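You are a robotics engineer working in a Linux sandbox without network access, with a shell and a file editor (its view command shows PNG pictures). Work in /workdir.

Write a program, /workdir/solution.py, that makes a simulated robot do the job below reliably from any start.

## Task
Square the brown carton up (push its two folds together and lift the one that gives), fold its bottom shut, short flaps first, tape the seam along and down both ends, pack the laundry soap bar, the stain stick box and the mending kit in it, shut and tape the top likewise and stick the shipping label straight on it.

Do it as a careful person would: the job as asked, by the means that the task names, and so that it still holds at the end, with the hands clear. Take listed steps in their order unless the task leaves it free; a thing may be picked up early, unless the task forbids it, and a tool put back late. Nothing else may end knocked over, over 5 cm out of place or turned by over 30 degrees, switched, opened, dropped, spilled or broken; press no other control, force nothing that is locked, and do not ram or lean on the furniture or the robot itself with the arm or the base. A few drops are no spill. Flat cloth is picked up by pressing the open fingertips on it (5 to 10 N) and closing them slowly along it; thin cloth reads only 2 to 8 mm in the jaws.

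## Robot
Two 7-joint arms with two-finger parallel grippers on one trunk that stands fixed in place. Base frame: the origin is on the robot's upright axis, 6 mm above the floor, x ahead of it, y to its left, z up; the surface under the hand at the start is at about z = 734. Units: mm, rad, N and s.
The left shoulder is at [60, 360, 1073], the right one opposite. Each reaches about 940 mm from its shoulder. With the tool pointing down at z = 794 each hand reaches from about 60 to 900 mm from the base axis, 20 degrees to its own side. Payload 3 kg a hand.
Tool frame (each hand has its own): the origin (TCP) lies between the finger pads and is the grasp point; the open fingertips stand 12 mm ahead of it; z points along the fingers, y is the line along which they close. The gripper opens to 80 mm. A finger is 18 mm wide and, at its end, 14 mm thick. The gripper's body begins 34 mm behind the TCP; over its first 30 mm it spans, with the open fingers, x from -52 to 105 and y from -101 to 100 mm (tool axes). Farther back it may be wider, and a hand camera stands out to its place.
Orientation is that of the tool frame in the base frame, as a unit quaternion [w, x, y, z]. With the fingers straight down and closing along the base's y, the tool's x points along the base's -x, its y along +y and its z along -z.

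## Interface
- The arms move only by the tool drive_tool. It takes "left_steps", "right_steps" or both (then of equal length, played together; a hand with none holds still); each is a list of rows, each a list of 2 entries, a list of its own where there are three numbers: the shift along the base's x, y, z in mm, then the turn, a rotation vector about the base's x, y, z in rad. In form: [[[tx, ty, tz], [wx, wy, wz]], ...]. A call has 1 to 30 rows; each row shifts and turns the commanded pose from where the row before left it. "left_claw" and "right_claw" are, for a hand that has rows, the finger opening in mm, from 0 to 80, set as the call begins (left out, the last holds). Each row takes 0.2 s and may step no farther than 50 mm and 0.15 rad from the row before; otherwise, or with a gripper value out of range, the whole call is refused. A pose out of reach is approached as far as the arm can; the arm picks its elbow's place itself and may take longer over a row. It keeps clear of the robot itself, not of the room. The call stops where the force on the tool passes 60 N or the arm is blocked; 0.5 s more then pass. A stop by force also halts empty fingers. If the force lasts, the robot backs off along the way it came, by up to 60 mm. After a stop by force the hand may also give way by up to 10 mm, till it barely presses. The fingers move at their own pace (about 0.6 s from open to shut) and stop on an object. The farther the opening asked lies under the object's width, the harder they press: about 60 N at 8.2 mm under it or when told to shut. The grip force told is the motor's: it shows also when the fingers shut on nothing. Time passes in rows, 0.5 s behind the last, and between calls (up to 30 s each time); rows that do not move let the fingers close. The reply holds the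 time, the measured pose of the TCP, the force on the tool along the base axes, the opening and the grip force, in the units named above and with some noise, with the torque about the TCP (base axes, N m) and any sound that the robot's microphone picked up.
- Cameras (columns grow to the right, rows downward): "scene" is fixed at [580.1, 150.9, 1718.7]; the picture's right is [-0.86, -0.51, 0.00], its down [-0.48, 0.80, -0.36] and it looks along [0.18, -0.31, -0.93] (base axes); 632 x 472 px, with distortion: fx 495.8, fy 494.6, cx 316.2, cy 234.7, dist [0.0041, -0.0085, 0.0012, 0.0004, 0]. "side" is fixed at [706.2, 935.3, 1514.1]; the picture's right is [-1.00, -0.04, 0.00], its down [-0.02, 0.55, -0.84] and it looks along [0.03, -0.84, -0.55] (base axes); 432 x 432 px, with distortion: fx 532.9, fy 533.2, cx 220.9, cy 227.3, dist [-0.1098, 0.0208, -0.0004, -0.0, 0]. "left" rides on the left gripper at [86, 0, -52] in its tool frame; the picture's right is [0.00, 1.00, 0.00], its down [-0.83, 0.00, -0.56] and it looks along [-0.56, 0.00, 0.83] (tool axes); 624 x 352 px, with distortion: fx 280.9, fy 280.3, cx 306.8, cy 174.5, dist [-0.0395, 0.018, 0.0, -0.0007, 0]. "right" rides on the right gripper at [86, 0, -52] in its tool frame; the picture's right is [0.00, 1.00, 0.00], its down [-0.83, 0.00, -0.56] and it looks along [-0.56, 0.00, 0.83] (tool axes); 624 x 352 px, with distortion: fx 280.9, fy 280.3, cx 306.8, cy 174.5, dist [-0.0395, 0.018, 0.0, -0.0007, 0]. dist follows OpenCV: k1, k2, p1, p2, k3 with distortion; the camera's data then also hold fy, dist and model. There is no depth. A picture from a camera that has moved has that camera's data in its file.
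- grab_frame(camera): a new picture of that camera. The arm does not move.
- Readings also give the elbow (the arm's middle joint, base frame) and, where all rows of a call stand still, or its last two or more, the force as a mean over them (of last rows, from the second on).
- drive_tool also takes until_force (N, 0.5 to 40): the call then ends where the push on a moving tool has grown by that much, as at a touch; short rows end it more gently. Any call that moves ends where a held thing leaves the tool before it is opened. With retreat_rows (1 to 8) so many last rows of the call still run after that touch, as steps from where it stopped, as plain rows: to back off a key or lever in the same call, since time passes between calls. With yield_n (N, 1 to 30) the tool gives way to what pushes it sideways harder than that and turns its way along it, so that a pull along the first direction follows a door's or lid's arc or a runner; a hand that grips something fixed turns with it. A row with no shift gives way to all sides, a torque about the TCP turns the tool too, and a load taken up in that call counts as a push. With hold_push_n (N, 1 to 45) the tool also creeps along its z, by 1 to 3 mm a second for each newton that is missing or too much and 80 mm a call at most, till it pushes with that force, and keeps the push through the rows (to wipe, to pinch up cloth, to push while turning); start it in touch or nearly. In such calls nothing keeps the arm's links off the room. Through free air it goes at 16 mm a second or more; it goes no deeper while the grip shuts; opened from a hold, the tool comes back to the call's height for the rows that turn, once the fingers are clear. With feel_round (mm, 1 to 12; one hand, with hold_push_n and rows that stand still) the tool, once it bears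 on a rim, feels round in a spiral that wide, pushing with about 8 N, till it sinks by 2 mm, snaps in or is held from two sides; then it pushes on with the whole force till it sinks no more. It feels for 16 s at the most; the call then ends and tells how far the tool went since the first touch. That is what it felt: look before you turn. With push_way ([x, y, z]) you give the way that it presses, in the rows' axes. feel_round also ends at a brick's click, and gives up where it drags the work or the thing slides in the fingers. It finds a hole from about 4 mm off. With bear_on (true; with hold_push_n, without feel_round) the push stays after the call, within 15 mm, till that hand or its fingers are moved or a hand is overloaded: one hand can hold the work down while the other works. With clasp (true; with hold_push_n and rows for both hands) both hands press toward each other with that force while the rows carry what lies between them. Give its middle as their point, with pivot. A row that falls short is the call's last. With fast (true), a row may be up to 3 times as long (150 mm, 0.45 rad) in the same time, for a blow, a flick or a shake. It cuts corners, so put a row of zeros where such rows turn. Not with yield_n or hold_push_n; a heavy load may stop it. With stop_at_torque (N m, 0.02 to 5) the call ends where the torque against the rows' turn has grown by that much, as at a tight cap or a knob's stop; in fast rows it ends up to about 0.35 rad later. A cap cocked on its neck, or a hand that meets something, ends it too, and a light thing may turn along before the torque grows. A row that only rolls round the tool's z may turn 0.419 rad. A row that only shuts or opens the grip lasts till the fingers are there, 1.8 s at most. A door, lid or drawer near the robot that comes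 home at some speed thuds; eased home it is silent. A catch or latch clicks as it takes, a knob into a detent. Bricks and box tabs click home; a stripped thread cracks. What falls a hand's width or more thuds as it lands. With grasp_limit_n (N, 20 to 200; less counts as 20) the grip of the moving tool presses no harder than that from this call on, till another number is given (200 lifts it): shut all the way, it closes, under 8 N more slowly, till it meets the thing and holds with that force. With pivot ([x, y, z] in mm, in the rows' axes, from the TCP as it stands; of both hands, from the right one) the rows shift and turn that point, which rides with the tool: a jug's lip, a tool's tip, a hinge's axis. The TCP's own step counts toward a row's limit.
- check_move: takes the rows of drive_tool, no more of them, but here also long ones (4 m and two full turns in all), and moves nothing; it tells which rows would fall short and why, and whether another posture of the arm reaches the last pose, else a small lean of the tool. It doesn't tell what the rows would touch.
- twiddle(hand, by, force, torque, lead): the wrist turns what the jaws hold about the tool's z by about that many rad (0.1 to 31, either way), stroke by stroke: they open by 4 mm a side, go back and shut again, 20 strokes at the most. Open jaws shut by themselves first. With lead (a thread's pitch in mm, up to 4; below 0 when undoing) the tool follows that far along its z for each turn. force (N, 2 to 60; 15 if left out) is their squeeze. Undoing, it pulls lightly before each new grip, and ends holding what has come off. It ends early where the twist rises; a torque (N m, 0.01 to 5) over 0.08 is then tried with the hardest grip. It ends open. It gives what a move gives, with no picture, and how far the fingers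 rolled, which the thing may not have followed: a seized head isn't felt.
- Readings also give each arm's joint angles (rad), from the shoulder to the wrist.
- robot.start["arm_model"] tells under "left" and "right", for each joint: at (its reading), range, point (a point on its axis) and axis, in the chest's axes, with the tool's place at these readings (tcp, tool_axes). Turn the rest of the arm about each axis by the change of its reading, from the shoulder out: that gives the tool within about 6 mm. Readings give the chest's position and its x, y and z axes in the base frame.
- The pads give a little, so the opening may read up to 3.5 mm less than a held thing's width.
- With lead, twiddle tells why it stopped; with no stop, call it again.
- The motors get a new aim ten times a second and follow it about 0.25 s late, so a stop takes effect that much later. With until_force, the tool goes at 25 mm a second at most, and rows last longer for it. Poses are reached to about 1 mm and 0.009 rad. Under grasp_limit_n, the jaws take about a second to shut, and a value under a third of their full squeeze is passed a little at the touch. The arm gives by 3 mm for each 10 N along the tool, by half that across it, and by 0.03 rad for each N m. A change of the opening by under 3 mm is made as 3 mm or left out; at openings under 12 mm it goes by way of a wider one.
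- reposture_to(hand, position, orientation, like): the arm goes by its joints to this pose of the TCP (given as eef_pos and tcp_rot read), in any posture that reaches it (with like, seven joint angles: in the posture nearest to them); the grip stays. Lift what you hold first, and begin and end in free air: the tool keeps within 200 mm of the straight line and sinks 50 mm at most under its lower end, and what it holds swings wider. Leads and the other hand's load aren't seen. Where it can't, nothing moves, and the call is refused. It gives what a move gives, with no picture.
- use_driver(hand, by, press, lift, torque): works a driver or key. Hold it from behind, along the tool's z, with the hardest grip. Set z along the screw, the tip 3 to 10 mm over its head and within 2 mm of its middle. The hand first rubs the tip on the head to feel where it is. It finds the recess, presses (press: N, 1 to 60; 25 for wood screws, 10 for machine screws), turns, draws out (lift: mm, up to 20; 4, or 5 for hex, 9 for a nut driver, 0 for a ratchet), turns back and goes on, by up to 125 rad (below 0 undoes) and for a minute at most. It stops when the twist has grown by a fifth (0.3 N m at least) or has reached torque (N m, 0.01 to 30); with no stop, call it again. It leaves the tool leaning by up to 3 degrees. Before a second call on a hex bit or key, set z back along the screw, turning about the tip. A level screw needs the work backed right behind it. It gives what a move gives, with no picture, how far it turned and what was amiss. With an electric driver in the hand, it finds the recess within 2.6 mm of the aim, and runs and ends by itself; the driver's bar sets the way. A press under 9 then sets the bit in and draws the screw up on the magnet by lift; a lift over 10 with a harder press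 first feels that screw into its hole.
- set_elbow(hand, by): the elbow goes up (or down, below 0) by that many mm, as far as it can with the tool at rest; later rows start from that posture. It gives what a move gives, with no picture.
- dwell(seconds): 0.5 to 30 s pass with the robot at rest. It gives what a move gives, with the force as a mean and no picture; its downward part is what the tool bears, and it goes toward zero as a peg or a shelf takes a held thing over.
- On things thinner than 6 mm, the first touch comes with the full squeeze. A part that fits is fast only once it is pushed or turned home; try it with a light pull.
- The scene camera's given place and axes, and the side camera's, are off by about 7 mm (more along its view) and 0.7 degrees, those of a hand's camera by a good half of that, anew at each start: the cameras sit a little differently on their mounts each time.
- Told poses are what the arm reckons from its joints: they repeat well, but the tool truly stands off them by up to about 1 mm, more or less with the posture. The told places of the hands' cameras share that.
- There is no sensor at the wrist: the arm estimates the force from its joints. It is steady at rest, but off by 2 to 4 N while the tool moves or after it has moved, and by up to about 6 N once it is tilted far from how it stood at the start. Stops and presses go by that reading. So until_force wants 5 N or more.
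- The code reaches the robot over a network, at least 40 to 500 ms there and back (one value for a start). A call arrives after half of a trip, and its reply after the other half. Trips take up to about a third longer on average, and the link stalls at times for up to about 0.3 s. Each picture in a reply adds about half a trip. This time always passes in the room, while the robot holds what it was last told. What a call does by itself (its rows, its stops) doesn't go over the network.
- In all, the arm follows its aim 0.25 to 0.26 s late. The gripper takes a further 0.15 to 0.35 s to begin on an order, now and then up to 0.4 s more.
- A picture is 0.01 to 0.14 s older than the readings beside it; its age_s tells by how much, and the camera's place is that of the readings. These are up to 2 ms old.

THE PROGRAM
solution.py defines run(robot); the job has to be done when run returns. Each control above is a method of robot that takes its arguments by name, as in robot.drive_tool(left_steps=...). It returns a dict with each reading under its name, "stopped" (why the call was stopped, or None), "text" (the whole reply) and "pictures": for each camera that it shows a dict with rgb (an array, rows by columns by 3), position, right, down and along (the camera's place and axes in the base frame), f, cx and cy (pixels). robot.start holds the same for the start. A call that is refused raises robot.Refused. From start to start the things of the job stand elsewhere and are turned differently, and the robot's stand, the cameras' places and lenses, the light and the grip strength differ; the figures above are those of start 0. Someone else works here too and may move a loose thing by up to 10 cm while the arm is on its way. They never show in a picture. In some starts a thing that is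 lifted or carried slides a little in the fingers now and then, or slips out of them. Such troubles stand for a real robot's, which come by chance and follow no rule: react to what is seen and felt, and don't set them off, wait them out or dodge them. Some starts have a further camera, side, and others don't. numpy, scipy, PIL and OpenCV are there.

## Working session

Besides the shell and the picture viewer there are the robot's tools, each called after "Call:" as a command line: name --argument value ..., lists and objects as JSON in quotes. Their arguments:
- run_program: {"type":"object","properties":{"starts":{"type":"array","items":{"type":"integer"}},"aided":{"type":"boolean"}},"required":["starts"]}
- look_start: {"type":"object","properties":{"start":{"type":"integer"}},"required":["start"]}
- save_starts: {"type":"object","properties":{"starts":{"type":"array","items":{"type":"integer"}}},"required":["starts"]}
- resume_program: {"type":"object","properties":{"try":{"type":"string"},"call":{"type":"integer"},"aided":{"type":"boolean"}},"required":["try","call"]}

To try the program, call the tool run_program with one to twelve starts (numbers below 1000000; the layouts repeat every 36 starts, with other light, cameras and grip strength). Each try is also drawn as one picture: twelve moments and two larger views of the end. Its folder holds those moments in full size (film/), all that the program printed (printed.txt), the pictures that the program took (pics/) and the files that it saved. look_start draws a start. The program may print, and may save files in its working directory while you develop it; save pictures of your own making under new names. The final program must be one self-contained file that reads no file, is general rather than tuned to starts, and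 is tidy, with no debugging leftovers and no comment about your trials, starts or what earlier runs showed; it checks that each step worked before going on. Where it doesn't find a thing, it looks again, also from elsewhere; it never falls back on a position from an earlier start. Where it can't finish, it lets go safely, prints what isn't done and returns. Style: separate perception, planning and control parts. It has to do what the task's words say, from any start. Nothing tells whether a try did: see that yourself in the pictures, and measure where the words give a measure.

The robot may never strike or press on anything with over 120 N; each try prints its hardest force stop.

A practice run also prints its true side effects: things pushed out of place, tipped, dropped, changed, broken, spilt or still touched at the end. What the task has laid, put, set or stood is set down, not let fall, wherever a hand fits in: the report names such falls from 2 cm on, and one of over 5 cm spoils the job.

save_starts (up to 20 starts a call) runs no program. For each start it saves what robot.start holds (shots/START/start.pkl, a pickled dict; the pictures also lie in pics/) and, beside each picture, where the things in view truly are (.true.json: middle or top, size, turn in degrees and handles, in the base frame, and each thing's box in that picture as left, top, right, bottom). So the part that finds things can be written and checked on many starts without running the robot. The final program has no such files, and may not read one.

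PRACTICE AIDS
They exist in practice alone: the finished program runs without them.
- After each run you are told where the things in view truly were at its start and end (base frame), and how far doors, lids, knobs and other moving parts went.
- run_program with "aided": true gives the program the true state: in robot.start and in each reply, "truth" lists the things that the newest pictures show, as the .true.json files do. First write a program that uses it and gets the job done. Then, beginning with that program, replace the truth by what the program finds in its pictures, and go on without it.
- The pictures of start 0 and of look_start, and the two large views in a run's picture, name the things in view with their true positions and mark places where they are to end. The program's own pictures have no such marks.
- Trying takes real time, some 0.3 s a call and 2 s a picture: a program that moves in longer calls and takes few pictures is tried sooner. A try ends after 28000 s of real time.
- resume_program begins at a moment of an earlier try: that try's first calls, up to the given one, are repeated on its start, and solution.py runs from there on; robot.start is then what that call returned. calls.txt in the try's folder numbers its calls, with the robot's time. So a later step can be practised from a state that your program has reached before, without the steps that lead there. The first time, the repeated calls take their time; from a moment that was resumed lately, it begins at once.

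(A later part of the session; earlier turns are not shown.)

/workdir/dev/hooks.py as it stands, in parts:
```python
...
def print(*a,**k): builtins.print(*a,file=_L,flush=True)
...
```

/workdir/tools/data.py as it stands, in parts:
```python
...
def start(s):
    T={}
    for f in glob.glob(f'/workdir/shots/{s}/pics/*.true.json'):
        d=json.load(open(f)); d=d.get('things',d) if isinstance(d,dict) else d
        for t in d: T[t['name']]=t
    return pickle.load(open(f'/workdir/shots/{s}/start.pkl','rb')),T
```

```bash
cd /workdir && cat src/00_head.py src/20_poses.py
```

```text
"""Erect a flat carton, tape its bottom, pack three goods, tape its top and label it.

Parts: measures, perception (hand cameras), planning (reach and clearance),
control (arm motion) and the job itself. Units are mm, N, s and rad; angles
in tables of poses are degrees.
"""
import contextlib
import itertools
import re
from collections import namedtuple

import cv2
import numpy as np
from scipy.optimize import least_squares
from scipy.spatial.transform import Rotation

X, Y, Z = np.eye(3)
HANDS = ("left", "right")
SIDE = {"left": 1, "right": -1}
rad = np.radians


class Failure(Exception):
    """A step of the job cannot be done."""


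def vec(*values):
    return np.array(values, float)


def unit(v):
    return np.asarray(v, float) / max(np.linalg.norm(v), 1e-9)


def turn(rotvec):
    return cv2.Rodrigues(np.asarray(rotvec, float))[0]


def rotvec(matrix):
    return Rotation.from_matrix(matrix).as_rotvec()


def wrap(angle, period=2 * np.pi):
    return (angle + period / 2) % period - period / 2


def axes(z, x):
    """The rotation with that z axis whose x axis is nearest to x."""
    z = unit(z)
    x = unit(x - z * np.dot(x, z))
    return np.c_[x, np.cross(z, x), z]


class Pose:
    """A place p and a rotation R; calling it maps local points to its parent's frame."""

    def __init__(self, p, R=np.eye(3)):
        self.p, self.R = np.asarray(p, float), R

    def __call__(self, *point):
        return self.p + np.asarray(point[0] if len(point) == 1 else point, float) @ self.R.T

    def __matmul__(self, other):
        return Pose(self(other.p), self.R @ other.R)

    def __add__(self, shift):
        return Pose(self.p + shift, self.R)

    def local(self, point):
        return (np.asarray(point, float) - self.p) @ self.R

    def inverse(self):
        return Pose(-self.p @ self.R, self.R.T)

    def toward(self, other, part):
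        return Pose(self.p + part * (other.p - self.p), turn(part * rotvec(other.R @ self.R.T)) @ self.R)

    @property
    def yaw(self):
        return np.arctan2(self.R[1, 0], self.R[0, 0])


def flat(x, y, z, yaw):
    return Pose((x, y, z), turn(Z * yaw))


def block(x, y, z):
    """The corners of the box with those three ranges."""
    return np.array(list(itertools.product(x, y, z)), float)


def drum(x, y, radius, heights):
    angles = np.linspace(0, 2 * np.pi, 28, endpoint=False)
    return np.array([(x + radius * np.cos(a), y + radius * np.sin(a), z) for a in angles for z in heights])


# ----------------------------------------------------------------------------
# Measures of the hand and of the things
# ----------------------------------------------------------------------------

DOWN = axes(-Z, -X)
FINGERTIP = 12
CAMERA = Pose((86, 0, -52), np.c_[Y, unit((-.8275, 0, -.5615)), unit((-.5615, 0, .8275))])

CARTON, GUN, LABEL, BOARD = "carton", "tape gun", "shipping label", "instruction board"
SOAP, STICK, KIT = "laundry soap bar", "stain stick box", "mending kit"
GOODS = {STICK: vec(100, 36, 36), SOAP: vec(95, 50, 34), KIT: vec(85, 52, 28)}

# The standing carton's frame lies on the table under its middle, x along the seam.
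HALF_LONG, HALF_WIDE, OPEN_HEIGHT, SHUT_HEIGHT, FLAP = 124, 89, 189, 105.5, 85
# The flat carton's frame lies under the middle of its lower long wall, y toward the left fold.
LEFT_FOLD, RIGHT_FOLD, HALF_TUBE = 120, -290, 136.5

# The gun's frame lies on the table under its middle, x toward its head.
GUN_GRASP, GUN_ROLLER, GUN_HUB = vec(-40, -18, 29), vec(141, -50, 29), vec(39, 9, 54)

# The label's frame lies on the table under its middle, x from its free end to the feeder.
LABEL_LONG, LABEL_WIDE, FEEDER_HEIGHT = 114, 76, 75



# ----------------------------------------------------------------------------
# Planning I: the hands' poses for each step, in the frame of the thing handled
# ----------------------------------------------------------------------------

def sin(degrees):
    return np.sin(rad(degrees))


def cos(degrees):
    return np.cos(rad(degrees))


def tip(point, z, x):
    """The tool's pose with the middle between its fingertips at that point."""
    return Pose(point - FINGERTIP * unit(z), axes(z, x))


def at_left_fold(x, y, z, lean):
    """The edges of both fingertips at a point of the left fold."""
    outward = vec(0, cos(lean), -sin(lean))
    return tip(vec(x, y, z) + 9 * outward, vec(0, -sin(lean), -cos(lean)), outward)


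def at_right_fold(x, y, z, lean):
    """The open hand over the carton, the pad edge of its outer finger at a point of the right fold."""
    return tip(vec(x, y + 40 * cos(lean), z + 40 * sin(lean)), vec(0, sin(lean), -cos(lean)), -X)


def raising(x, angle, slide, off=0.):
    """Both hands on the folds with the end walls at that angle; the carton slides right as it opens."""
    squeeze = np.interp(angle, (2, 15, 30), (10, 6, 2))
    lean = np.clip(angle - 50, 8, 30)
    height = np.interp(angle, (6, 15), (1, 2.5)) + 17 * sin(lean)
    inward, up = squeeze * unit((240 + 170 * cos(angle), 170 * sin(angle)))
    shift = -Y * slide * np.interp(angle, (15, 50), (0, 1))
    left = at_left_fold(x, LEFT_FOLD - squeeze + 3 * sin(angle) ** 4 - max(height - 8, 0) * cos(angle), height, lean)
    right = at_right_fold(x, -120 - 170 * cos(angle) - 4 * sin(angle) + inward,
                          2 + 170 * sin(angle) - .7 * up + 4 * sin(angle) ** 4, 15)
    return {"left": left + shift + off * Y, "right": right + shift + off * -Y}


def racking(x, angle, off=0., clear=None):
    """The right hand hooked over the tube's upper right corner, its inner finger pressing on top or clear of it."""
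    press = np.interp(angle, (70, 85, 100, 112, 135), (6, 17, 17, 10, 6)) if clear is None else -clear
    return at_right_fold(x, -123 - 170 * cos(angle) - off, 8 + 170 * sin(angle) - press, 3)


def backing(x, angle, off=0.):
    """The left hand as a stop for the tube's foot, giving way to the wall that comes over it."""
    return raising(x, min(angle, 80), 0, off)["left"] + Y * np.interp(angle, (83, 100), (0, 26))


def clasping(hand, half):
    """Flat fingertips on the face at that distance along y, the camera toward z."""
    return tip(Y * SIDE[hand] * half, -Y * SIDE[hand], Z)


def tumbling(start, goal, size, way, lift):
    """The poses of a box's middle during a quarter turn about its y axis, just above the table."""
    return [start.toward(goal, part) @ Pose(Z * (lift + (size[2] * cos(90 * part) + size[0] * sin(90 * part)) / 2),
                                            turn(Y * way * part * np.pi / 2)) for part in np.linspace(0, 1, 7)]


def on_short_flap(hand, facing, height, angle):
    """The open hand beyond the carton's end, its inner finger on the short flap."""
    radius = np.interp(angle, (-25, 0, 90), (64, 58, 42))
    x = 122 - radius * sin(angle) + 9 * cos(angle) + 47
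    z = height - 6 + radius * cos(angle) + 4 * sin(angle)
    return tip(vec(SIDE[hand] * x, -12 * facing, z), vec(0, facing * sin(12), -cos(12)), Y * facing)


def on_long_flap(hand, height, angle, radius=55, lean=25):
    side = SIDE[hand]
    outward, normal = vec(0, side * cos(lean), -sin(lean)), vec(0, side * cos(angle), sin(angle))
    point = vec(0, side * (85 - radius * sin(angle)), height - 3 + radius * cos(angle))
    return tip(point + normal * (4 + 8 * abs(normal @ outward)), vec(0, -side * sin(lean), -cos(lean)), outward)


def pinching_flap(side, facing, height):
    return tip(vec(0, side * 87, height + 57), -Z, X * facing)


def straddling(z):
    """The open hand with a finger on each long flap, near the seam's near end."""
    return tip(vec(-85, 0, z), vec(sin(12), 0, -cos(12)), -X)


def steadying(hand, z, lean=14):
    """The open hand on the long flap of its own side, leaning out of the seam's way."""
    side = SIDE[hand]
    return tip(vec(-20, side * 73, z - 2 + 9 * sin(lean)), vec(0, -side * sin(lean), -cos(lean)), side * Y)


def holding_gun(back, lean):
    return Pose(GUN_GRASP - back * X, axes(vec(sin(lean), 0, -cos(lean)), -X))


def twisted(hold, angle):
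    return Pose(hold.p, turn(Z * rad(angle)) @ hold.R)


def swinging_gun(angle, facing, lean, side=1):
    """The fingers on the handle's end, raised by that angle about the gun's head; side is -1 with the plate up."""
    return Pose((155 - 293 * cos(angle), -18 * side, 293 * sin(angle)), axes(vec(sin(lean), 0, -cos(lean)), facing * X))


def gun_flip(gun, place, facing, lean):
    """The ways by which a gun lying plate up is raised till it hangs, and laid at the place on its other side."""
    raising_way = [flat(*gun.p[:2], place.p[2], gun.yaw) @ swinging_gun(angle, facing, lean, -1) for angle in np.linspace(6, 66, 7)]
    laying_way = [place @ swinging_gun(angle, -facing, min(.6 * angle, 42)) for angle in np.linspace(90, 6.2, 9)]
    return raising_way + [raising_way[-1] + 85 * Z], [laying_way[0] + 60 * Z] + laying_way


def gun_at(x, z, tilt, y=0.):
    """The gun with its roller at that point, its handle tilted from upright toward the near end."""
    rotation = turn(-Y * rad(tilt)) @ np.c_[-Z, X, -Y]
    return Pose(vec(x, y, z) - rotation @ GUN_ROLLER, rotation)


# The roller's way: x, height over the shut top, the gun's tilt and, where it is off the seam, y.
# The approach lays the gun's side plate against the long wall, which undoes any sag of the gun in the fingers.
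TAPE_APPROACH = [(80, -45, 0, -210), (80, -45, 0, -119), (153, -45, 0, -135), (150, -37, 0)]
TAPE_TWISTS = (0, .7, 1.4, 2.1, 2.8, 3.6, 4.5, 6, 8, 10, 12, 15, 18, 22, 26, 30, 35)
TAPE_UP = [(136, -37, 0), (136, -3, 0)]
TAPE_OVER = [(136, 12, 0), (134, 30, 4), (116, 30, 10)]
TAPE_ON = [(115, 7, 10), (86, 7, 10)]
TAPE_ALONG = [(-100, 7, 12), (-120, 7, 30)]
TAPE_ROUND = [(-132, 7, 41), (-144, 12, 42), (-143, 1, 55), (-141, -6, 68)]
TAPE_DOWN = [(-134, -9, 68), (-131, -11, 68), (-131, -44, 68)]
TAPE_CUT = [(-130, -44, 41), (-129, -44, 37), (-126, -44, 35), (-122, -43, 33)]
TAPE_LEAVE = [(-160, -35, 38), (-165, -20, 20), (-165, -20, 20, -140), (-60, -20, 20, -210)]


def pinching_label(x, z, slope, swing):
    """The fingers on the faces of the label's sloping end, the hand swung aside in that end's plane."""
    return tip(vec(x, 0, z), vec(cos(slope), 0, -sin(slope)) * cos(swing) + Y * sin(swing), Y)


def peeling(swing):
    way = [(-85, 10), (-56, 4), (-37, 8.5), (-37, 18), (-42, 48), (-57, 98)]
    return [pinching_label(x - 6 * abs(sin(swing)), FEEDER_HEIGHT + z, 30, swing) for x, z in way]


def label_root(swing):
    """Where the label's pinched end joins its body, in the tool's frame."""
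    return pinching_label(-17, 0, 0, swing).inverse()


def laying(swing):
    """The label's far edge touches down first; the hand then swings about that edge."""
    way = [(48, 35, 25), (48, 35, -3), (35, 40, 0), (25, 47, 0), (15, 55, 0), (7, 60, 0), (1, 62, 0)]
    return [pinching_label(LABEL_LONG / 2 - 80 * cos(rise) - 17 * cos(slope), 80 * sin(rise) + 17 * sin(slope) + up,
                           slope, swing) for rise, slope, up in way]


STOW_LEAN = 8


def holding_good(name, lean):
    """The hand on a good that reaches out under the camera, as near its middle as the carton's wall allows."""
    length, _, height = GOODS[name]
    overhang, depth = (22, 0) if name == SOAP else (41 - (height - 7) * max(sin(STOW_LEAN - lean), 0), 7)
    return Pose((overhang - length / 2, 0, height - depth), axes(vec(-sin(lean), 0, -cos(lean)), X))


def eyeing_good(name):
    """The hand over a good, turned as for the grip and tilted so that its camera looks down on it."""
    return tip(vec(-45, 0, GOODS[name][2] + 90), vec(sin(20), 0, -cos(20)), X)


def in_carton(x, roll, z):
    """The hand in the open carton; it leans toward its camera to fit between the long walls."""
    y = np.interp(z, (100, 130, 187, 205), (39, 38, 37, 30))
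    return Pose((x, y, z), turn(-Y * rad(roll)) @ axes(vec(0, sin(STOW_LEAN), -cos(STOW_LEAN)), -Y))


def stowing(name, count, hand):
    """The hand's way down to where it lets a good go after count others.

    The goods keep to the middle, out of the short flaps' way: the second is brought up to the first from the
    side, and the third lies on both.
    """
    first = {STICK: [(15, 12, 130), (21, 12, 88), (21, 12, 40)], SOAP: [(13, 10, 130), (18, 10, 88), (18, 10, 44)]}
    second = [(-9, 0, 150), (-29, -16, 76), (-20, -5, 56)]
    third = [(-8, 0, 130), (-4, 0, 88), (-4, 0, 68)]
    (entry, roll, _), *_ = inside = (first.get(name), second, third)[count]
    way = [(entry, roll, z) for z in (265, 205, 187)] + inside
    return [in_carton(SIDE[hand] * x, SIDE[hand] * roll, z) for x, roll, z in way]


def gathering(edge):
    """The hand's way down to just above a good whose outer edge lies at that x, and the jaws' gap that reaches it."""
    x = np.sign(edge) * 18
    return [in_carton(x / 2, 0, z) for z in (265, 205, 187, 130)] + [in_carton(x, 0, 63)], min(2 * abs(edge) - 72, 80)


PUSH_PLAY = 10


def pressing(point, yaw, slant=0 * X):
    return tip(point, slant - Z, -vec(cos(yaw), sin(yaw), 0))


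def pushing(size, way, flip, lean):
    """The fingertips behind a thing that is to slide that way, in its axes, and the gap that spreads them along its face."""
    ahead = vec(cos(way), sin(way), 0)
    depth, breadth = np.abs([ahead, np.cross(Z, ahead)]) @ size
    point = max(4, 2 + 9 * abs(sin(lean))) * Z - ahead * (depth / 2 + 9 + min(size[2], 25) * max(sin(lean), 0) + PUSH_PLAY)
    return pressing(point, way + flip, -sin(lean) * ahead), np.clip(breadth - 36, 6, 80)


def toppling(top, way, yaw, slant):
    """The fingertips sweep through the top of a thing that stands on a narrow face."""
    return [pressing(top + reach * way, yaw, slant) for reach in (-62, 22)]


# Both hands' first looks: x, half the distance between the hands, their turn inward and their tilt.
SURVEY = [(400, 270, 0, 0), (520, 240, 45, 12), (640, 210, 85, 0)]
# Looks for a missing thing: the shift from where it is expected, azimuth, pitch and distance.
SEARCH = [((0, 0), 0, 70, 330), ((0, 0), -50, 60, 380), ((0, 0), 50, 60, 380), ((-150, 0), 0, 85, 420),
          ((0, 200), 0, 70, 420), ((0, -200), 0, 70, 420), ((150, 0), -20, 60, 420)]


def viewing(target, azimuth, pitch, distance):
    along = vec(cos(azimuth) * cos(pitch), sin(azimuth) * cos(pitch), -sin(pitch))
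    return Pose(target - distance * along, axes(along, vec(-sin(azimuth), cos(azimuth), 0))) @ CAMERA.inverse()
```

```bash
cd /workdir && for m in black yapf autopep8 pyflakes pycodestyle; do python3 -c "import $m" 2>/dev/null && echo has $m; done; grep -c '!!' runs/109_*/log.txt; grep -h 'leant' runs/109_*/*.txt | head
```

```text
runs/109_start2022/log.txt:0
runs/109_start2028/log.txt:2
runs/109_start2029/log.txt:0
runs/109_start2030/log.txt:1
runs/109_start2031/log.txt:1
runs/109_start2032/log.txt:1
runs/109_start2033/log.txt:2
runs/109_start2034/log.txt:0
runs/109_start2035/log.txt:0
runs/109_start2036/log.txt:0
runs/109_start2037/log.txt:1
runs/109_start2038/log.txt:0
```

```bash
cd /workdir && grep '!!' runs/109_*/log.txt | cut -c1-220; cat src/30_control.py
```

```text
runs/109_start2028/log.txt:  !! Slipped stopped in row 3 (right hand): the held thing left the tool; the commanded pose is now the
runs/109_start2028/log.txt:  !! Slipped stopped in row 13 (right hand): the held thing left the tool; the commanded pose is now th
runs/109_start2030/log.txt:  !! Slipped stopped in row 9 (right hand): the held thing left the tool; the commanded pose is now the
runs/109_start2031/log.txt:  !! Slipped stopped in row 20 (right hand): the held thing left the tool; the commanded pose is now th
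runs/109_start2032/log.txt:  !! FellShort a hand fell short of its goal
runs/109_start2033/log.txt:  !! Slipped stopped in row 7 (right hand): the held thing left the tool; the commanded pose is now the
runs/109_start2033/log.txt:  !! Slipped stopped in row 5 (right hand): the held thing left the tool; the commanded pose is now the
runs/109_start2037/log.txt:  !! Slipped stopped in row 5 (right hand): the held thing left the tool; the commanded pose is now the


# ----------------------------------------------------------------------------
# Control: moving the arms, and pointing their cameras
# ----------------------------------------------------------------------------

class Stopped(Failure):
    """A move was stopped by force."""


class FellShort(Failure):
    """A hand did not get to its goal."""


class Missing(Failure):
    """A thing was not found on the table."""


class Slipped(Failure):
    """A held thing left the fingers."""


def along(way, part):
    place = part * (len(way) - 1)
    k = min(int(place), len(way) - 2)
    return way[k].toward(way[k + 1], place - k)


def rows_between(start, goal, step, twist):
    return max(np.linalg.norm(goal.p - start.p) / step, np.linalg.norm(rotvec(goal.R @ start.R.T)) / twist)


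class Arms:
    """Drives the hands through poses and keeps the latest readings."""

    STIFFNESS = 3.

    def __init__(self, robot, planner):
        self.robot, self.planner, self.scene = robot, planner, planner.scene
        self.reading = robot.start
        self.aim = {hand: self.pose(hand) for hand in HANDS}
        self.heard = ""

    def pose(self, hand):
        w, x, y, z = self.reading[hand + "_tcp_rot"]
        return Pose(self.reading[hand + "_eef_pos"], Rotation.from_quat((x, y, z, w)).as_matrix())

    def force(self, hand):
        return vec(*self.reading[hand + "_force"])

    def joints(self, hand):
        return vec(*self.reading[hand + "_joint angles"])

    def gap(self, hand):
        return self.reading[hand + "_finger_gap"]

    def squeeze(self, hand):
        """The grip's force; a small one is read several times, as it is hardly above the noise."""
        forces = [self.reading[hand + "_grasp_force"]]
        while np.mean(forces) < 3 and len(forces) < 7:
            self.wait(.5)
            forces.append(self.reading[hand + "_grasp_force"])
        return np.mean(forces)

    def holds(self, hand):
        return 10 < self.gap(hand) < 70 and self.squeeze(hand) > .45

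    def idle(self):
        """The hands that neither hold nor press anything."""
        return [hand for hand in HANDS
                if self.gap(hand) > 3 and self.reading[hand + "_grasp_force"] < 3 and np.linalg.norm(self.force(hand)) < 9]

    def sounds(self):
        """What was heard since this was last asked."""
        heard, self.heard = self.heard, ""
        return heard

    def _note(self, reading):
        self.reading = reading
        self.heard += " ".join(line for line in reading["text"].splitlines() if line.startswith("heard"))

    def _on_aim(self, hand):
        return rows_between(self.pose(hand), self.aim[hand], 7 + .7 * np.linalg.norm(self.force(hand)), .12) < 1

    def move(self, ways, step=45., twist=.14, rest=0, jaws=None, tries=15, **options):
        """Takes the hands together through their poses; tells whether until_force ended the move."""
        passed = {hand: [self.pose(hand) if "until_force" in options else self.aim[hand]] for hand in ways}
        for goals in zip(*ways.values()):
            count = max(rows_between(passed[hand][-1], goal, step, twist) for hand, goal in zip(ways, goals))
            parts = np.linspace(0, 1, max(int(np.ceil(count - 1e-3)), 1) + 1)[1:]
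            for hand, goal in zip(ways, goals):
                passed[hand] += [passed[hand][-1].toward(goal, part) for part in parts]
        rows = {hand: [[(b.p - a.p).tolist(), rotvec(b.R @ a.R.T).tolist()] for a, b in zip(poses, poses[1:])]
                + [[[0, 0, 0], [0, 0, 0]]] * rest for hand, poses in passed.items()}
        options.update({hand + "_claw": float(gap) for hand, gap in (jaws or {}).items()})
        for first in range(0, max(map(len, rows.values())), 30):
            self._note(self.robot.drive_tool(**{hand + "_steps": rows[hand][first:first + 30] for hand in ways}, **options))
            self.aim.update({hand: poses[:first + 31][-1] for hand, poses in passed.items()})
            reason = self.reading["stopped"]
            halts = dict(re.findall(r"(left|right) hand out of reach.*?row (\d+)", self.reading["text"]))
            if reason:
                self.aim.update({hand: self.pose(hand) for hand in HANDS})
                if "left the tool" not in reason:
                    if "until_force" in options:
                        return True
                    raise Stopped(reason)
                halts = {hand: row for row in re.findall(r"in row (\d+)", reason) for hand in ways}
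                if not (halts and any(map(self.holds, ways))):
                    raise Slipped(reason)
            if halts:
                row = first + min(map(int, halts.values()))
                goals = {hand: poses[:row + 1][-1] for hand, poses in passed.items()}
                self.aim.update(goals, **{hand: self.pose(hand) for hand in halts})
                if not tries or not (reason or all(rows_between(self.aim[hand], goals[hand], 20, .15) < 1 for hand in ways)):
                    raise FellShort("a hand fell short of its goal")
                left = {hand: [goals[hand]] * bool(reason) + poses[row + 1:] for hand, poses in passed.items()}
                return all(left.values()) and self.move(left, step, twist, rest, tries=tries - 1, **options)
            self.aim.update({hand: self.pose(hand) for hand in ways if not self._on_aim(hand)})
        return False

    def go(self, hand, *poses, **options):
        return self.move({hand: poses}, **options)

    def shift(self, hands, by, **options):
        return self.move({hand: [self.aim[hand] + by] for hand in hands}, **options)

    def jaws(self, hand, gap, limit=200):
        self.go(hand, self.aim[hand], jaws={hand: gap}, rest=2, grasp_limit_n=limit)

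    def _exact_gap(self, hand):
        """Short moves of the jaws are whole millimetres, so how they are rounded tells the gap finely."""
        gap = self.gap(hand)
        for move, doubt in ((5, .18), (-5, .09), (5, .045), (-5, .02)):
            self.jaws(hand, gap + move - .5)
            moved = round(self.gap(hand) - gap)
            gap += moved + (-doubt if moved == move else doubt)
        return gap

    def open_in_step(self, hand, wide):
        """Long moves of the jaws end anywhere: repeats them till the gap lies just over a whole millimetre."""
        for _ in range(40):
            if abs(wrap(self.gap(hand) - .22, 1)) < .28 and abs(wrap(self._exact_gap(hand) - .22, 1)) < .095:
                return
            for opening in (76, 14, wide):
                self.jaws(hand, opening)

    def grip_lightly(self, hand, width):
        """Centres a box between the jaws and closes them by less than the millimetre that brings the full squeeze."""
        for play in (2.6, 1.6, .6, .6):
            self.jaws(hand, width + play)
            askew = play == 1.6 and self.squeeze(hand) > 1
            self.jaws(hand, width + 7)
            if askew:
                return
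        self.jaws(hand, width + wrap(self._exact_gap(hand) - .56, 1))

    def grip_firmly(self, hand, width):
        self.jaws(hand, width - 2.5)
        if self.squeeze(hand) < 10:
            self.jaws(hand, width - 7)

    def wait(self, seconds):
        for _ in range(int(np.ceil(seconds / 30))):
            self._note(self.robot.dwell(seconds=max(seconds / np.ceil(seconds / 30), .5)))

    def press(self, hand, force, reach):
        """Goes down in small steps, from just above a thing, until it bears that force."""
        free, start = self.force(hand)[2], self.aim[hand].p[2]
        while self.force(hand)[2] - free < force:
            if start - self.aim[hand].p[2] >= reach:
                return False
            self.shift([hand], -Z * max((force + free - self.force(hand)[2]) / self.STIFFNESS, .7), rest=2)
        return True

    def _reposture(self, hand, pose, joints):
        x, y, z, w = Rotation.from_matrix(pose.R).as_quat()
        with contextlib.suppress(self.robot.Refused):
            self._note(self.robot.reposture_to(hand=hand, position=pose.p.tolist(), orientation=[w, x, y, z], like=joints.tolist()))
            self.aim[hand] = self.pose(hand)

    def swing_elbow(self, hand):
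        """Swings the elbow to its place for taping, in steps so small that the hand stays where it is."""
        pose, angles = self.aim[hand], (self.joints(hand)[2], self.planner.ELBOWS[hand])
        for angle in np.linspace(*angles, int(np.ptp(angles) / .35 + 1.7))[1:]:
            joints, slack = self.planner.arms[hand].swung(self.joints(hand)[None], angle)
            if slack[0] > .15:
                self._reposture(hand, pose, joints[0])

    def obstacles(self, moving, without=()):
        """The things on the table and the hands that stand still."""
        shapes = (((-55, -101, -260), (60, 101, -37)), ((0, -20, -90), (114, 20, -50)), ((-9, -55, -40), (9, 55, 12)))
        return self.scene.obstacles(*without) + [Box(self.aim[hand], *shape) for hand in HANDS if hand not in moving for shape in shapes]

    def _cross(self, strokes, without, twist, jaws):
        """Follows the planned routes, and then takes the planned postures where there is room to."""
        obstacles = self.obstacles(strokes, without)
        routes = {hand: self.planner.route(stroke, self.aim[hand], self.joints(hand), obstacles) for hand, stroke in strokes.items()}
        count = max(sum(rows_between(a, b, 42, .93 * twist) for a, b in zip(way, way[1:])) for way, _ in routes.values())
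        parts = np.linspace(0, 1, int(count) + 2)
        self.move({hand: [along(way, part) for part in parts] for hand, (way, _) in routes.items()}, 49, 1.06 * twist, jaws=jaws)
        for hand, (way, wanted) in routes.items():
            joints = self.joints(hand)
            if np.abs(joints - wanted).max() > .5 and self.planner.can_swing(strokes[hand], joints, wanted, self.obstacles([hand], without)):
                self._reposture(hand, way[-1], wanted)

    def travel(self, *strokes, above=0., without=(), twist=.14, open_jaws=True):
        """Takes hands through free air to the start of their strokes, or that far above it; an idle hand makes way."""
        strokes = {stroke.hand: stroke._replace(poses=[stroke.poses[0] + Z * above, *stroke.poses]) for stroke in strokes}
        for hand in self.idle():
            if np.linalg.norm(self.aim[hand].p - self.parking(hand).poses[0].p) > 30:
                strokes.setdefault(hand, self.parking(hand))
        try:
            self._cross(strokes, without, twist, {hand: stroke.gap for hand, stroke in strokes.items() if open_jaws})
        except FellShort:
            for hand, stroke in strokes.items():
                self._cross({hand: stroke._replace(poses=self.parking(hand).poses)}, without, twist, {})
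            for hand, stroke in strokes.items():
                self._cross({hand: stroke}, without, twist, {})
        goals = {hand: stroke.poses[:1] for hand, stroke in strokes.items()}
        self.move(goals, 30, rest=2)
        astray = {hand: self.pose(hand) for hand in goals if rows_between(self.pose(hand), self.aim[hand], 2, .02) > 1}
        if astray:
            self.aim.update(astray)
            self.move(goals, rest=1)

    def set_down(self, stroke, name):
        """Puts the held thing down at the stroke's pose and opens the jaws to the stroke's gap."""
        self.travel(stroke, above=50, without=[name], twist=.11, open_jaws=False)
        self.go(stroke.hand, stroke.poses[0] + 14 * Z, step=12, rest=1)
        self.go(stroke.hand, stroke.poses[0] + -1 * Z, step=3, until_force=14)
        self.jaws(stroke.hand, stroke.gap)
        self.shift([stroke.hand], 90 * Z, step=25)

    def parking(self, hand):
        return Stroke(hand, [Pose((380, {"left": 460, "right": -600}[hand], self.scene.table + 330), DOWN)])

    def park(self):
        self.travel(*map(self.parking, HANDS))


class Eyes:
    """Keeps the scene up to date from the hands' cameras."""

    def __init__(self, robot, arms):
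        self.robot, self.arms, self.planner, self.scene = robot, arms, arms.planner, arms.scene
        self.mounts = {hand: np.zeros(6) for hand in HANDS}
        self.chromas = {hand: [] for hand in HANDS}
        self.doubts = []

    def snap(self, hand):
        picture = self.robot.grab_frame(camera=hand)["pictures"][hand]
        chroma, chromas = table_chroma(picture["rgb"]), self.chromas[hand]
        if chroma is not None and len(chromas) < len(SURVEY):
            chromas.append(chroma)
        return View(picture, self.mounts[hand], self.arms.gap(hand), np.mean(chromas or [TABLE_CHROMA], 0))

    def look(self, target, azimuths, pitch, distance):
        """Views of the target; azimuths names the hands, each with its ways of looking, best first. Shut jaws stay shut."""
        obstacles = self.arms.obstacles([*azimuths, *self.arms.idle()])
        strokes = [self.planner.viewpoint(hand, target, ways, pitch, distance, obstacles) for hand, ways in azimuths.items()]
        strokes = [stroke if self.arms.gap(stroke.hand) > 3 else stroke._replace(gap=0) for stroke in strokes if stroke]
        if strokes:
            self.arms.travel(*strokes)
        return [self.snap(stroke.hand) for stroke in strokes]

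    def survey(self):
        """Finds the table and the things on it, and learns how the cameras sit on their mounts."""
        scene, views = self.scene, []
        for x, spread, yaw, tilt in SURVEY:
            rotations = {hand: turn(-Z * SIDE[hand] * rad(yaw)) @ turn(Y * rad(tilt)) @ DOWN for hand in HANDS}
            middle = scene.poses[CARTON].p[1] - 70 if CARTON in scene.poses else -150
            self.arms.travel(*[Stroke(hand, [Pose((x, middle + SIDE[hand] * spread, scene.table + 300), rotations[hand])]) for hand in HANDS])
            views += map(self.snap, HANDS)
            if CARTON not in scene.poses:
                scene.poses.update((CARTON, pose) for pose in (find_flat_carton([view], scene.table) for view in views[-2:]) if pose)
        if CARTON not in scene.poses:
            raise Failure("the carton was not found")
        self._take_stock(views, 12)
        scene.table = self._touch_table(views)
        self._take_stock(views, .3)
        for name in (GUN, LABEL, *GOODS):
            if name not in scene.poses:
                self.seek(name)

    def _take_stock(self, views, height_doubt):
        scene = self.scene
        scene.poses[CARTON] = calibrate(views, list(self.mounts.values()), scene.poses[CARTON], scene.table, height_doubt)
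        scene.table = scene.poses[CARTON].p[2]
        scene.top = find_table_top(views, scene.table)
        if scene.top is None:
            raise Failure("the table was not found")
        for name in (BOARD, GUN, LABEL, *GOODS):
            found = find_board(views, scene.table) if name == BOARD else find(name, views, scene.table, scene.in_the_open)
            if found:
                scene.poses[name] = found

    def _touch_table(self, views):
        plan = self.planner.table_touch(lambda points: ground_map(views, "table", points).min() > .6)
        if plan is None:
            raise Failure("no bare spot of the table is in reach")
        hand = plan.strokes[0].hand
        self.arms.travel(plan.strokes[0], above=35)
        self.arms.shift([hand], -22 * Z, step=6, rest=1)
        if not self.arms.shift([hand], -35 * Z, step=2.5, until_force=6):
            raise Failure("the table was not felt")
        height = self.arms.pose(hand).p[2] - FINGERTIP
        self.arms.shift([hand], 60 * Z, step=20)
        return height

    def _new_doubt(self, pose, view):
        """Notes that a thing did not show at its pose; tells whether that is news, and not what a closer look has refuted."""
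        new = not any(rows_between(old, pose, 4, .05) < 1 and rows_between(eye, view.camera, 20, .2) < 1 for old, eye in self.doubts)
        self.doubts.append((pose, view.camera))
        return new

    def update(self, views, *names):
        """Takes the things' places from the views; tells whether any has moved or had to be sought."""
        changed = False
        for name in names:
            known = self.scene.poses[name]
            if not in_sight(name, known, views):
                continue
            found = track(name, known, views) or find(name, views, self.scene.table, self.scene.in_the_open)
            if found:
                self._place(name, found)
                changed |= rows_between(self.scene.poses[name], known, 7, .12) > 1
            elif self._new_doubt(known, views[0]):
                self.seek(name)
                changed = True
        return changed

    def _place(self, name, pose):
        """Notes a thing's pose; a good, which looks alike from both ends, is taken to point as it did."""
        reverse = name in GOODS and (pose.R @ self.scene.poses.get(name, pose).R.T)[0, 0] < 0
        self.scene.poses[name] = Pose(pose.p, turn(Z * np.pi * reverse) @ pose.R)

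    def lies_between_fingers(self, hand, name, pose):
        view = self.snap(hand)
        seen, fill = close_up(name, pose, view, lifted=False)
        return (fill > .3 and rows_between(seen, pose, 8, .1) < 1) or not self._new_doubt(pose, view)

    def hangs_well(self, hand, name, pose):
        seen, fill = close_up(name, pose, self.snap(hand), lifted=True)
        return fill < .5 or rows_between(seen, pose, 22, .5) < 1

    def seek(self, name):
        """Looks for a thing from one place after another; one that may have fallen is then looked at from more sides."""
        scene, hand = self.scene, "right" if name in (GUN, CARTON) else "left"
        middle = scene.poses[name].p if name in scene.poses else scene.poses[CARTON].p + Y * SIDE[hand] * 300
        level = scene.table + (70 if name == GUN else 10)
        if self.arms.gap(hand) <= 3:
            self.arms.jaws(hand, 20)
        for shift, azimuth, pitch, distance in SEARCH:
            views = self.look(vec(*middle[:2] + shift, level), {hand: (azimuth, azimuth / 2, 0)}, pitch, distance)
            found = (find_fallen if name in FALLEN else find)(name, views, scene.table, scene.in_the_open)
            if found and name in FALLEN:
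                target = views[0].on_level(views[0].project(found(PARTS[name][0].corners)).mean(0), level)
                for side in (1, -1):
                    views += self.look(target, {hand: side * vec(60, 40, 80, 20)}, 56, 350)
                found = find_fallen(name, views, scene.table, scene.in_the_open)
            if found:
                return self._place(name, found)
        raise Missing(f"the {name} was not found")

    def round_carton(self, height, hands=HANDS):
        """A view of the carton from each hand's side."""
        return self.look(self.scene.poses[CARTON].p + Z * height, {hand: -SIDE[hand] * vec(50, 35, 65) for hand in hands}, 48, 430)

    def measure_standing(self, height, long_flaps=(), short_flaps=(), hands=HANDS):
        """Updates the standing carton's place from new views; the flaps' angles are as expected."""
        for _ in range(2):
            views = self.round_carton(height / 2 + 30, hands)
            found = fit_standing(views, self.scene.poses[CARTON], height, long_flaps, short_flaps)
            if found:
                top = height + FLAP * cos(min(found.long_flaps, default=90))
                self.scene.set_carton(found.pose, (2 * HALF_LONG, 2 * HALF_WIDE, top))
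                return found, views
        raise Failure("the carton does not stand as it should")

    def laid_label(self):
        return laid_label(self.measure_standing(SHUT_HEIGHT)[1], self.scene.poses[CARTON])

    def taped(self, height):
        """Whether tape shows all along the seam and down both ends."""
        views = self.measure_standing(height)[1]
        carton = self.scene.poses[CARTON]
        for end in (-1, 1):
            azimuths = np.degrees(carton.yaw) + 90 * (1 + end) - end * vec(0, 20, 40)
            views += self.look(carton(end * HALF_LONG, 0, height - 25), {"right": azimuths}, 56, 210)
        return min(tape_cover(views, carton, height)) > .8
```

```bash
cd /workdir && cat > tools/wrapl.py <<'EOF'
import tokenize,io,ast,glob,sys
LIM=120
def wrap_once(src,skip):
    lines=src.split('\n')
    toks=list(tokenize.generate_tokens(io.StringIO(src).readline))
    for n,l in enumerate(lines,1):
        if len(l)<=LIM or l in skip: continue
        stack=[];c=[];prev=None
        for t in toks:
            if t.start[0]>n: break
            if t.start[0]==n and stack and prev and prev.end[0]==n:
                pr=None
                if t.string=='for': pr=0
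                elif prev.string==',': pr=1
                elif t.string in('if','else'): pr=1.2
                elif t.string in('or',): pr=1.4
                elif t.string=='and': pr=1.6
                elif t.string in('+','-','@','&','|') and l[t.start[1]-1]==' ' and l[t.end[1]]==' ': pr=2.5
                if pr is not None and not (prev.string==',' and stack[-1][1]):
                    ind=stack[-1][0]+1
                    a=l[:t.start[1]].rstrip(); b=' '*ind+l[t.start[1]:]
                    if len(a)<=LIM and len(b)<=LIM:
                        c.append((len(stack)*3+pr,-t.start[1] if pr else t.start[1],a,b))
            if t.type==tokenize.OP and t.string in '([{': stack.append([t.start[1],False])
            elif t.type==tokenize.OP and t.string in ')]}': stack.pop()
            elif stack and t.string in('for','lambda'): stack[-1][1]=True
            elif stack and t.string in('in',':'): stack[-1][1]=False
            if t.type not in (tokenize.NL,tokenize.NEWLINE): prev=t
        opened=[s for s in stack]
        if c:
            _,_,a,b=min(c); lines[n-1:n]=[a,b]; return '\n'.join(lines),True
        skip.add(l)
    return src,False
for f in sorted(glob.glob('/workdir/src/*.py')):
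    s0=s=open(f).read(); skip=set(); go=True
    while go: s,go=wrap_once(s,skip)
    assert ast.dump(ast.parse(s))==ast.dump(ast.parse(s0))
    open(f,'w').write(s)
    for n,l in enumerate(s.split('\n'),1):
        if len(l)>LIM: print(f[13:],n,l)
EOF
cp -r src bak/src_110 && python3 tools/wrapl.py; diff -r bak/src_110 src | grep '^>' | cut -c3- | head -190
```

```text
10_vision.py 359     """The pose of a thing that may lie on any of its faces, or None. Its own colour gives the place, all parts the face."""
10_vision.py 392     """The middle of the line, lying about across the robot's view, that most points are on; x leads away from the robot."""
10_vision.py 561     The boxes differ from the card by their hue, pale under glare, the soap by being a sharply bright patch of its own shape.
20_poses.py 208     """The fingertips behind a thing that is to slide that way, in its axes, and the gap that spreads them along its face."""
25_plan.py 346         """How far the flat carton is shifted first, where the hands push its folds, and how far it slides as it opens."""
25_plan.py 367         """The fewest loose things that have to be moved aside for squaring, the strokes that they bar, and the carton's moves.
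25_plan.py 498         """For each place of the carton's top, the least gap between the left arm, holding it, and the right arm on its way."""
25_plan.py 687             return np.linalg.norm(goal.p - pose.p) / 80 + cost_there(goal, variant) + shortfall(-self.scene.overhang(goal, size), 15)
30_control.py 268         """Views of the target; azimuths names the hands, each with its ways of looking, best first. Shut jaws stay shut."""
30_control.py 326         """Notes that a thing did not show at its pose; tells whether that is news, and not what a closer look has refuted."""
30_control.py 363         """Looks for a thing from one place after another; one that may have fallen is then looked at from more sides."""
40_job.py 227         """Bends the short flaps far in, together lest the carton slide, for as long as it takes till they rest level."""
40_job.py 359         Pressing on an end turns the handle between weak fingers, so the hand twists ahead till the tape is heard to take
        return Part("card",
                    np.array([(x, y, z + dz) for x in (-half, half) for y, z in (left, right) for dz in (-2, 2)]))
GUN_UNDERSIDE = [Part("blue", block((-153, -42), (-28, -8), (13, 45))),
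                 Part("roll", GUN_ROLL.corners[GUN_ROLL.corners[:, 1] > 19]),
    points = [point
              for colour, height in colours.items() for point in sightings(views, colour, table + height, possible)]
            return search(lambda values: placed(coloured, values, table), guesses_at(points, middle, yaws), (8, 8, .1),
                          views)
                    found.append((score, coverage(placed(parts, values, table), views),
                                  flat(*values[:2], table, values[2]) @ lie))
    values = fit(model, np.r_[carton.p[:2], carton.yaw, table, np.zeros(6 * len(mounts))], spreads, views,
                 (16, 9, 5, 3)).values
    return Standing(flat(*found.values[:2], pose.p[2], found.values[2]), np.degrees(found.values[3]),
                    np.degrees(found.values[4:6]))
        edge, inner = (view.project(flap(np.linspace((0, -75, radius), (0, 75, radius), 31)))
                       for radius in (FLAP, FLAP - 10))
    raising_way = [flat(*gun.p[:2], place.p[2], gun.yaw) @ swinging_gun(angle, facing, lean, -1)
                   for angle in np.linspace(6, 66, 7)]
    point = max(4,
                2 + 9 * abs(sin(lean))) * Z - ahead * (depth / 2 + 9 + min(size[2], 25) * max(sin(lean), 0) + PUSH_PLAY)
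    + [(95, 0, -69, 19), (60, 0, -82, 12), (-50, -50, -130, 18)] + [(0, 0, z, 44) for z in (-140, -175, -210, -240)],
                      float)
        self.shapes[GUN] = [((-153, -30, 0), (0, -6, 47)), (GUN_HUB * (1, 1, 0), GUN_HUB, 54),
                            ((50, -63, 0), (154, -18, 58))]
            ease = .4 * ((joints - middle) / half) ** 7 * (1, 1, 1, 1, 1, 1,
                                                           0) + .03 * (joints - self.EASY) * (1, 1, 1, 0, 0, 0, 0)
            step = (ease + rates
                    @ np.linalg.solve(jacobian @ rates + 2e-3 * np.eye(6), miss[..., None] - jacobian @ ease))[..., 0]
            joints, slack = self.solve(places[:, k], rotations[:, k], self.roll_to(rotations[:, k], joints),
                                       14 if k else 30)
            joints, slack = self.solve(places, rotations,
                                       joints + np.outer(np.clip(angle - joints[:, 2], -.3, .3), np.eye(7)[2]), 3)
        gaps = [box.distance(centres)
                for box in obstacles] + [centres[..., 2] - self.scene.table + (20 if floor else 1e3)]
        postures, slack = arm.solve(places.reshape(-1, 3), np.tile(rotations, (len(lifts), 1, 1)),
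                                    np.tile(seeds, (len(lifts), 1)), 20)
                           lambda o: [Stroke(o[0], [carton @ pressing(vec(0, -60, 14) + part * shift, o[1])
                                                    for part in (0, 1)], 50)],
            return [Stroke(option[0], [carton @ self.SHEET_MIDDLE @ (push + by)
                                       for by in (0 * X, shift + PUSH_PLAY * unit(shift))], gap)]
            return ([Stroke(None, [carton @ Pose(part * shift) @ middle for part in (.5, 1)],
                            load=edge_balls(sheet - 10, 10))]
                return without, plan.strokes + [move.strokes[0]
                                                for move in moves], moves or [self.dragging_carton(shift)]
        return self.choose([(goal, *grip) for goal in goals for grip in self.TUBE_GRIPS], strokes_of,
                           self.scene.obstacles(CARTON),
        holds = {holding_gun(back, lean): abs(lean - 15) / 10
                 for back, lean in ((0, 0), (0, 8), (0, 15), (22, 22), (26, 32))}
        places = [flat(x, y, self.scene.table, rad(yaw))
                  for x in range(540, 721, 45) for y in range(-640, -399, 40) for yaw in (-40, 0, 40)]
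        options = [(place, facing, lean)
                   for place in places for facing in (1, -1) for lean in (0, 25, -25) if (facing, lean) != (1, -25)]
        places = [flat(*gun.p + (x, y, 0), yaw)
                  for x in range(-100, 41, 20) for y in range(-260, -19, 20) for yaw in (0, gun.yaw)]
        return self.choose(places,
                           lambda place: [Stroke("right", [place @ hold], 56, carried(GUN_BALLS, hold.inverse()))],
        gaps = np.linalg.norm(still[:, None, :, None] - moving[:, :, None], axis=-1) - still_radii[:,
                                                                                                   None] - moving_radii
            strokes = [self._footprint(pose),
                       Stroke("left", [pose @ straddling(height + 80), pose @ steadying("left", height)])]
            strokes += [Stroke(hand, [pose @ on_long_flap(hand, height, angle) for angle in (-20, 95)], 60)
                        for hand in HANDS]
                return strokes + self._tumble_strokes(pose, flat(*pose.p, 0), self.STANDING, 1, self.FLIP_CONTACTS[0],
                                                      -65)[1:]
            room = min(self._room_beside(pose, height + 50, grip),
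                       self.room_left_by(GUN, self.scene.poses[GUN], beside_gun(pose)))
            return self._place_cost(pose, self.STANDING) + shortfall(room, 20) + (height == SHUT_HEIGHT
                                                                                  and self._peeling_cost(pose, -15))
            places = [pose + X * max(over - 18, 0)
                      for pose in places if (over := self.scene.overhang(pose, self.STANDING)) < 48]
                               self.scene.obstacles(CARTON, GUN) + [shoulder],
                               lambda pose: costs[pose] + crowding[pose])
        for girth, yaws, pitch in ((105, range(-30, 21, 10), 30), (100, range(-25, 21, 5), 15),
                                   (80, range(-25, 21, 5), 15)):
                return best([plan.option @ flat(x, y, 0, rad(yaw))
                             for x, y, yaw in block((0, -10, 10), (0, -15, 15), (0, -5, 5))])
                    + [Stroke(hand, [pose @ step for count in (0, 1) for step in stowing(STICK, count, hand)[::5]],
                              50)])
                    + shortfall(770 - self._distance(hand, pose.p), 10)
                    + shortfall(960 - self._distance("left", pose.p), 10)
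                          + max(110 - box.distance(good + 150 * unit(self.arms[hand].points[1] - good)), 0) / 100
                          for good in goods))
        return self.choose(itertools.product(self._places((75, 90, 105, 120)), HANDS), strokes_of,
                           self.scene.obstacles(CARTON), cost_of)
            return detour / 400 + shortfall(60 - max(self.scene.overhang(pose, self.STANDING) for pose in way[1::2]),
                                            60)
        costs = {side: (side < 0) + max(50 - room, 0) / 15 if name == GUN else max(110 - room, 0) / 15
                 for side, room in rooms.items()}
        return self._dragging(name, self.GRIPS[name][::2],
                              lambda pose, grip: [self._grip_stroke(packer, name, pose, *grip)],
            size, outline, spots = vec(200, 120, 56), GUN_BALLS - (0, 0, 0, 18), vec((20, -5, 0), (20, -28, 0),
                                                                                     (20, 35, 0), (80, -15, 0))
            return [Stroke(None, [pose.toward(goal, part) for part in np.linspace(.2, 1, 5)],
                           load=outline)] + strokes_there(goal, variant)
            return [Stroke(hand, [pose @ push, goal @ push + PUSH_PLAY * unit(goal.p - pose.p)],
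                           gap)] + strokes_of((goal, variant))
            if plan := self.choose(pushes, push_of, self.scene.obstacles(name), lambda o: cost_of(o[:2]) + o[5] / 10,
                                   room=18, least=4):
        places = [pose.p + length * vec(cos(way), sin(way), 0)
                  for length in range(30, 271, 30) for way in range(0, 360, 15)]
        return self.choose(range(-45, 46, 5),
                           lambda swing: [self._peeling(swing, *(self.label_spot() @ pose for pose in laying(swing)))],
                           self.scene.obstacles(CARTON, LABEL),
                           lambda swing: abs(swing) / 60 + self._peeling_cost(self.scene.poses[CARTON], swing))
                           lambda o: [Stroke("right",
                                             [top @ (steadying("right", up, o[1]) + o[0] * X) for up in (40, 0)])],
        return self.choose(itertools.product(HANDS, (0, 15)), strokes_of, self.scene.obstacles(CARTON),
                           lambda o: o[1] / 15)
                if self.gap(hand) > 3 and self.reading[hand + "_grasp_force"] < 3
                and np.linalg.norm(self.force(hand)) < 9]
            self._note(self.robot.drive_tool(**{hand + "_steps": rows[hand][first:first + 30] for hand in ways},
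                                             **options))
                if not tries or not (reason
                                     or all(rows_between(self.aim[hand], goals[hand], 20, .15) < 1 for hand in ways)):
            self._note(self.robot.reposture_to(hand=hand, position=pose.p.tolist(), orientation=[w, x, y, z],
                                               like=joints.tolist()))
        return self.scene.obstacles(*without) + [Box(self.aim[hand], *shape)
                                                 for hand in HANDS if hand not in moving for shape in shapes]
        routes = {hand: self.planner.route(stroke, self.aim[hand], self.joints(hand), obstacles)
                  for hand, stroke in strokes.items()}
        count = max(sum(rows_between(a, b, 42, .93 * twist) for a, b in zip(way, way[1:]))
                    for way, _ in routes.values())
        self.move({hand: [along(way, part) for part in parts] for hand, (way, _) in routes.items()}, 49, 1.06 * twist,
                  jaws=jaws)
            if np.abs(joints - wanted).max() > .5 and self.planner.can_swing(strokes[hand], joints, wanted,
                                                                             self.obstacles([hand], without)):
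        strokes = {stroke.hand: stroke._replace(poses=[stroke.poses[0] + Z * above, *stroke.poses])
                   for stroke in strokes}
        strokes = [self.planner.viewpoint(hand, target, ways, pitch, distance, obstacles)
                   for hand, ways in azimuths.items()]
            self.arms.travel(*[Stroke(hand, [Pose((x, middle + SIDE[hand] * spread, scene.table + 300),
                                                  rotations[hand])]) for hand in HANDS])
                scene.poses.update((CARTON, pose)
                                   for pose in (find_flat_carton([view], scene.table) for view in views[-2:]) if pose)
        scene.poses[CARTON] = calibrate(views, list(self.mounts.values()), scene.poses[CARTON], scene.table,
                                        height_doubt)
            found = find_board(views, scene.table) if name == BOARD else find(name, views, scene.table,
                                                                              scene.in_the_open)
        new = not any(rows_between(old, pose, 4, .05) < 1 and rows_between(eye, view.camera, 20, .2) < 1
                      for old, eye in self.doubts)
        return self.look(self.scene.poses[CARTON].p + Z * height,
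                         {hand: -SIDE[hand] * vec(50, 35, 65) for hand in hands}, 48, 430)
                arms.go("right", *[self.carton @ racking(x, a)
                                   for a in np.linspace(angle, 90 - (angle - 90) * (hold - 90) / 30, 5)], step=8)
            left, right = Stroke("left", [pose @ backing(x, angle, 14)], 36), Stroke("right",
                                                                                     [pose @ racking(x, angle, 3, 6)])
        arms.move({"left": [tube @ backing(x, a) for a in angles], "right": [tube @ racking(x, a) for a in angles]},
                  step=8)
                arms.travel(Stroke("right", laying_way, 22, HANGING_GUN_BALLS), without=[GUN], twist=.09,
                            open_jaws=False)
            edge = max((x for name in packed for x, _, _ in seen_in_carton(name, self.inside, self.carton)), key=abs,
                       default=0)
        self.inside = needed(self.eyes.look(self.carton.p, {self.packer: (0, 30, -30)}, 84, 340) or None,
                             "look into the carton")[0]
            self.lay_label([self.planner.label_spot() @ pose @ root @ (root @ slip).inverse()
                            for pose in laying(swing)])
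```

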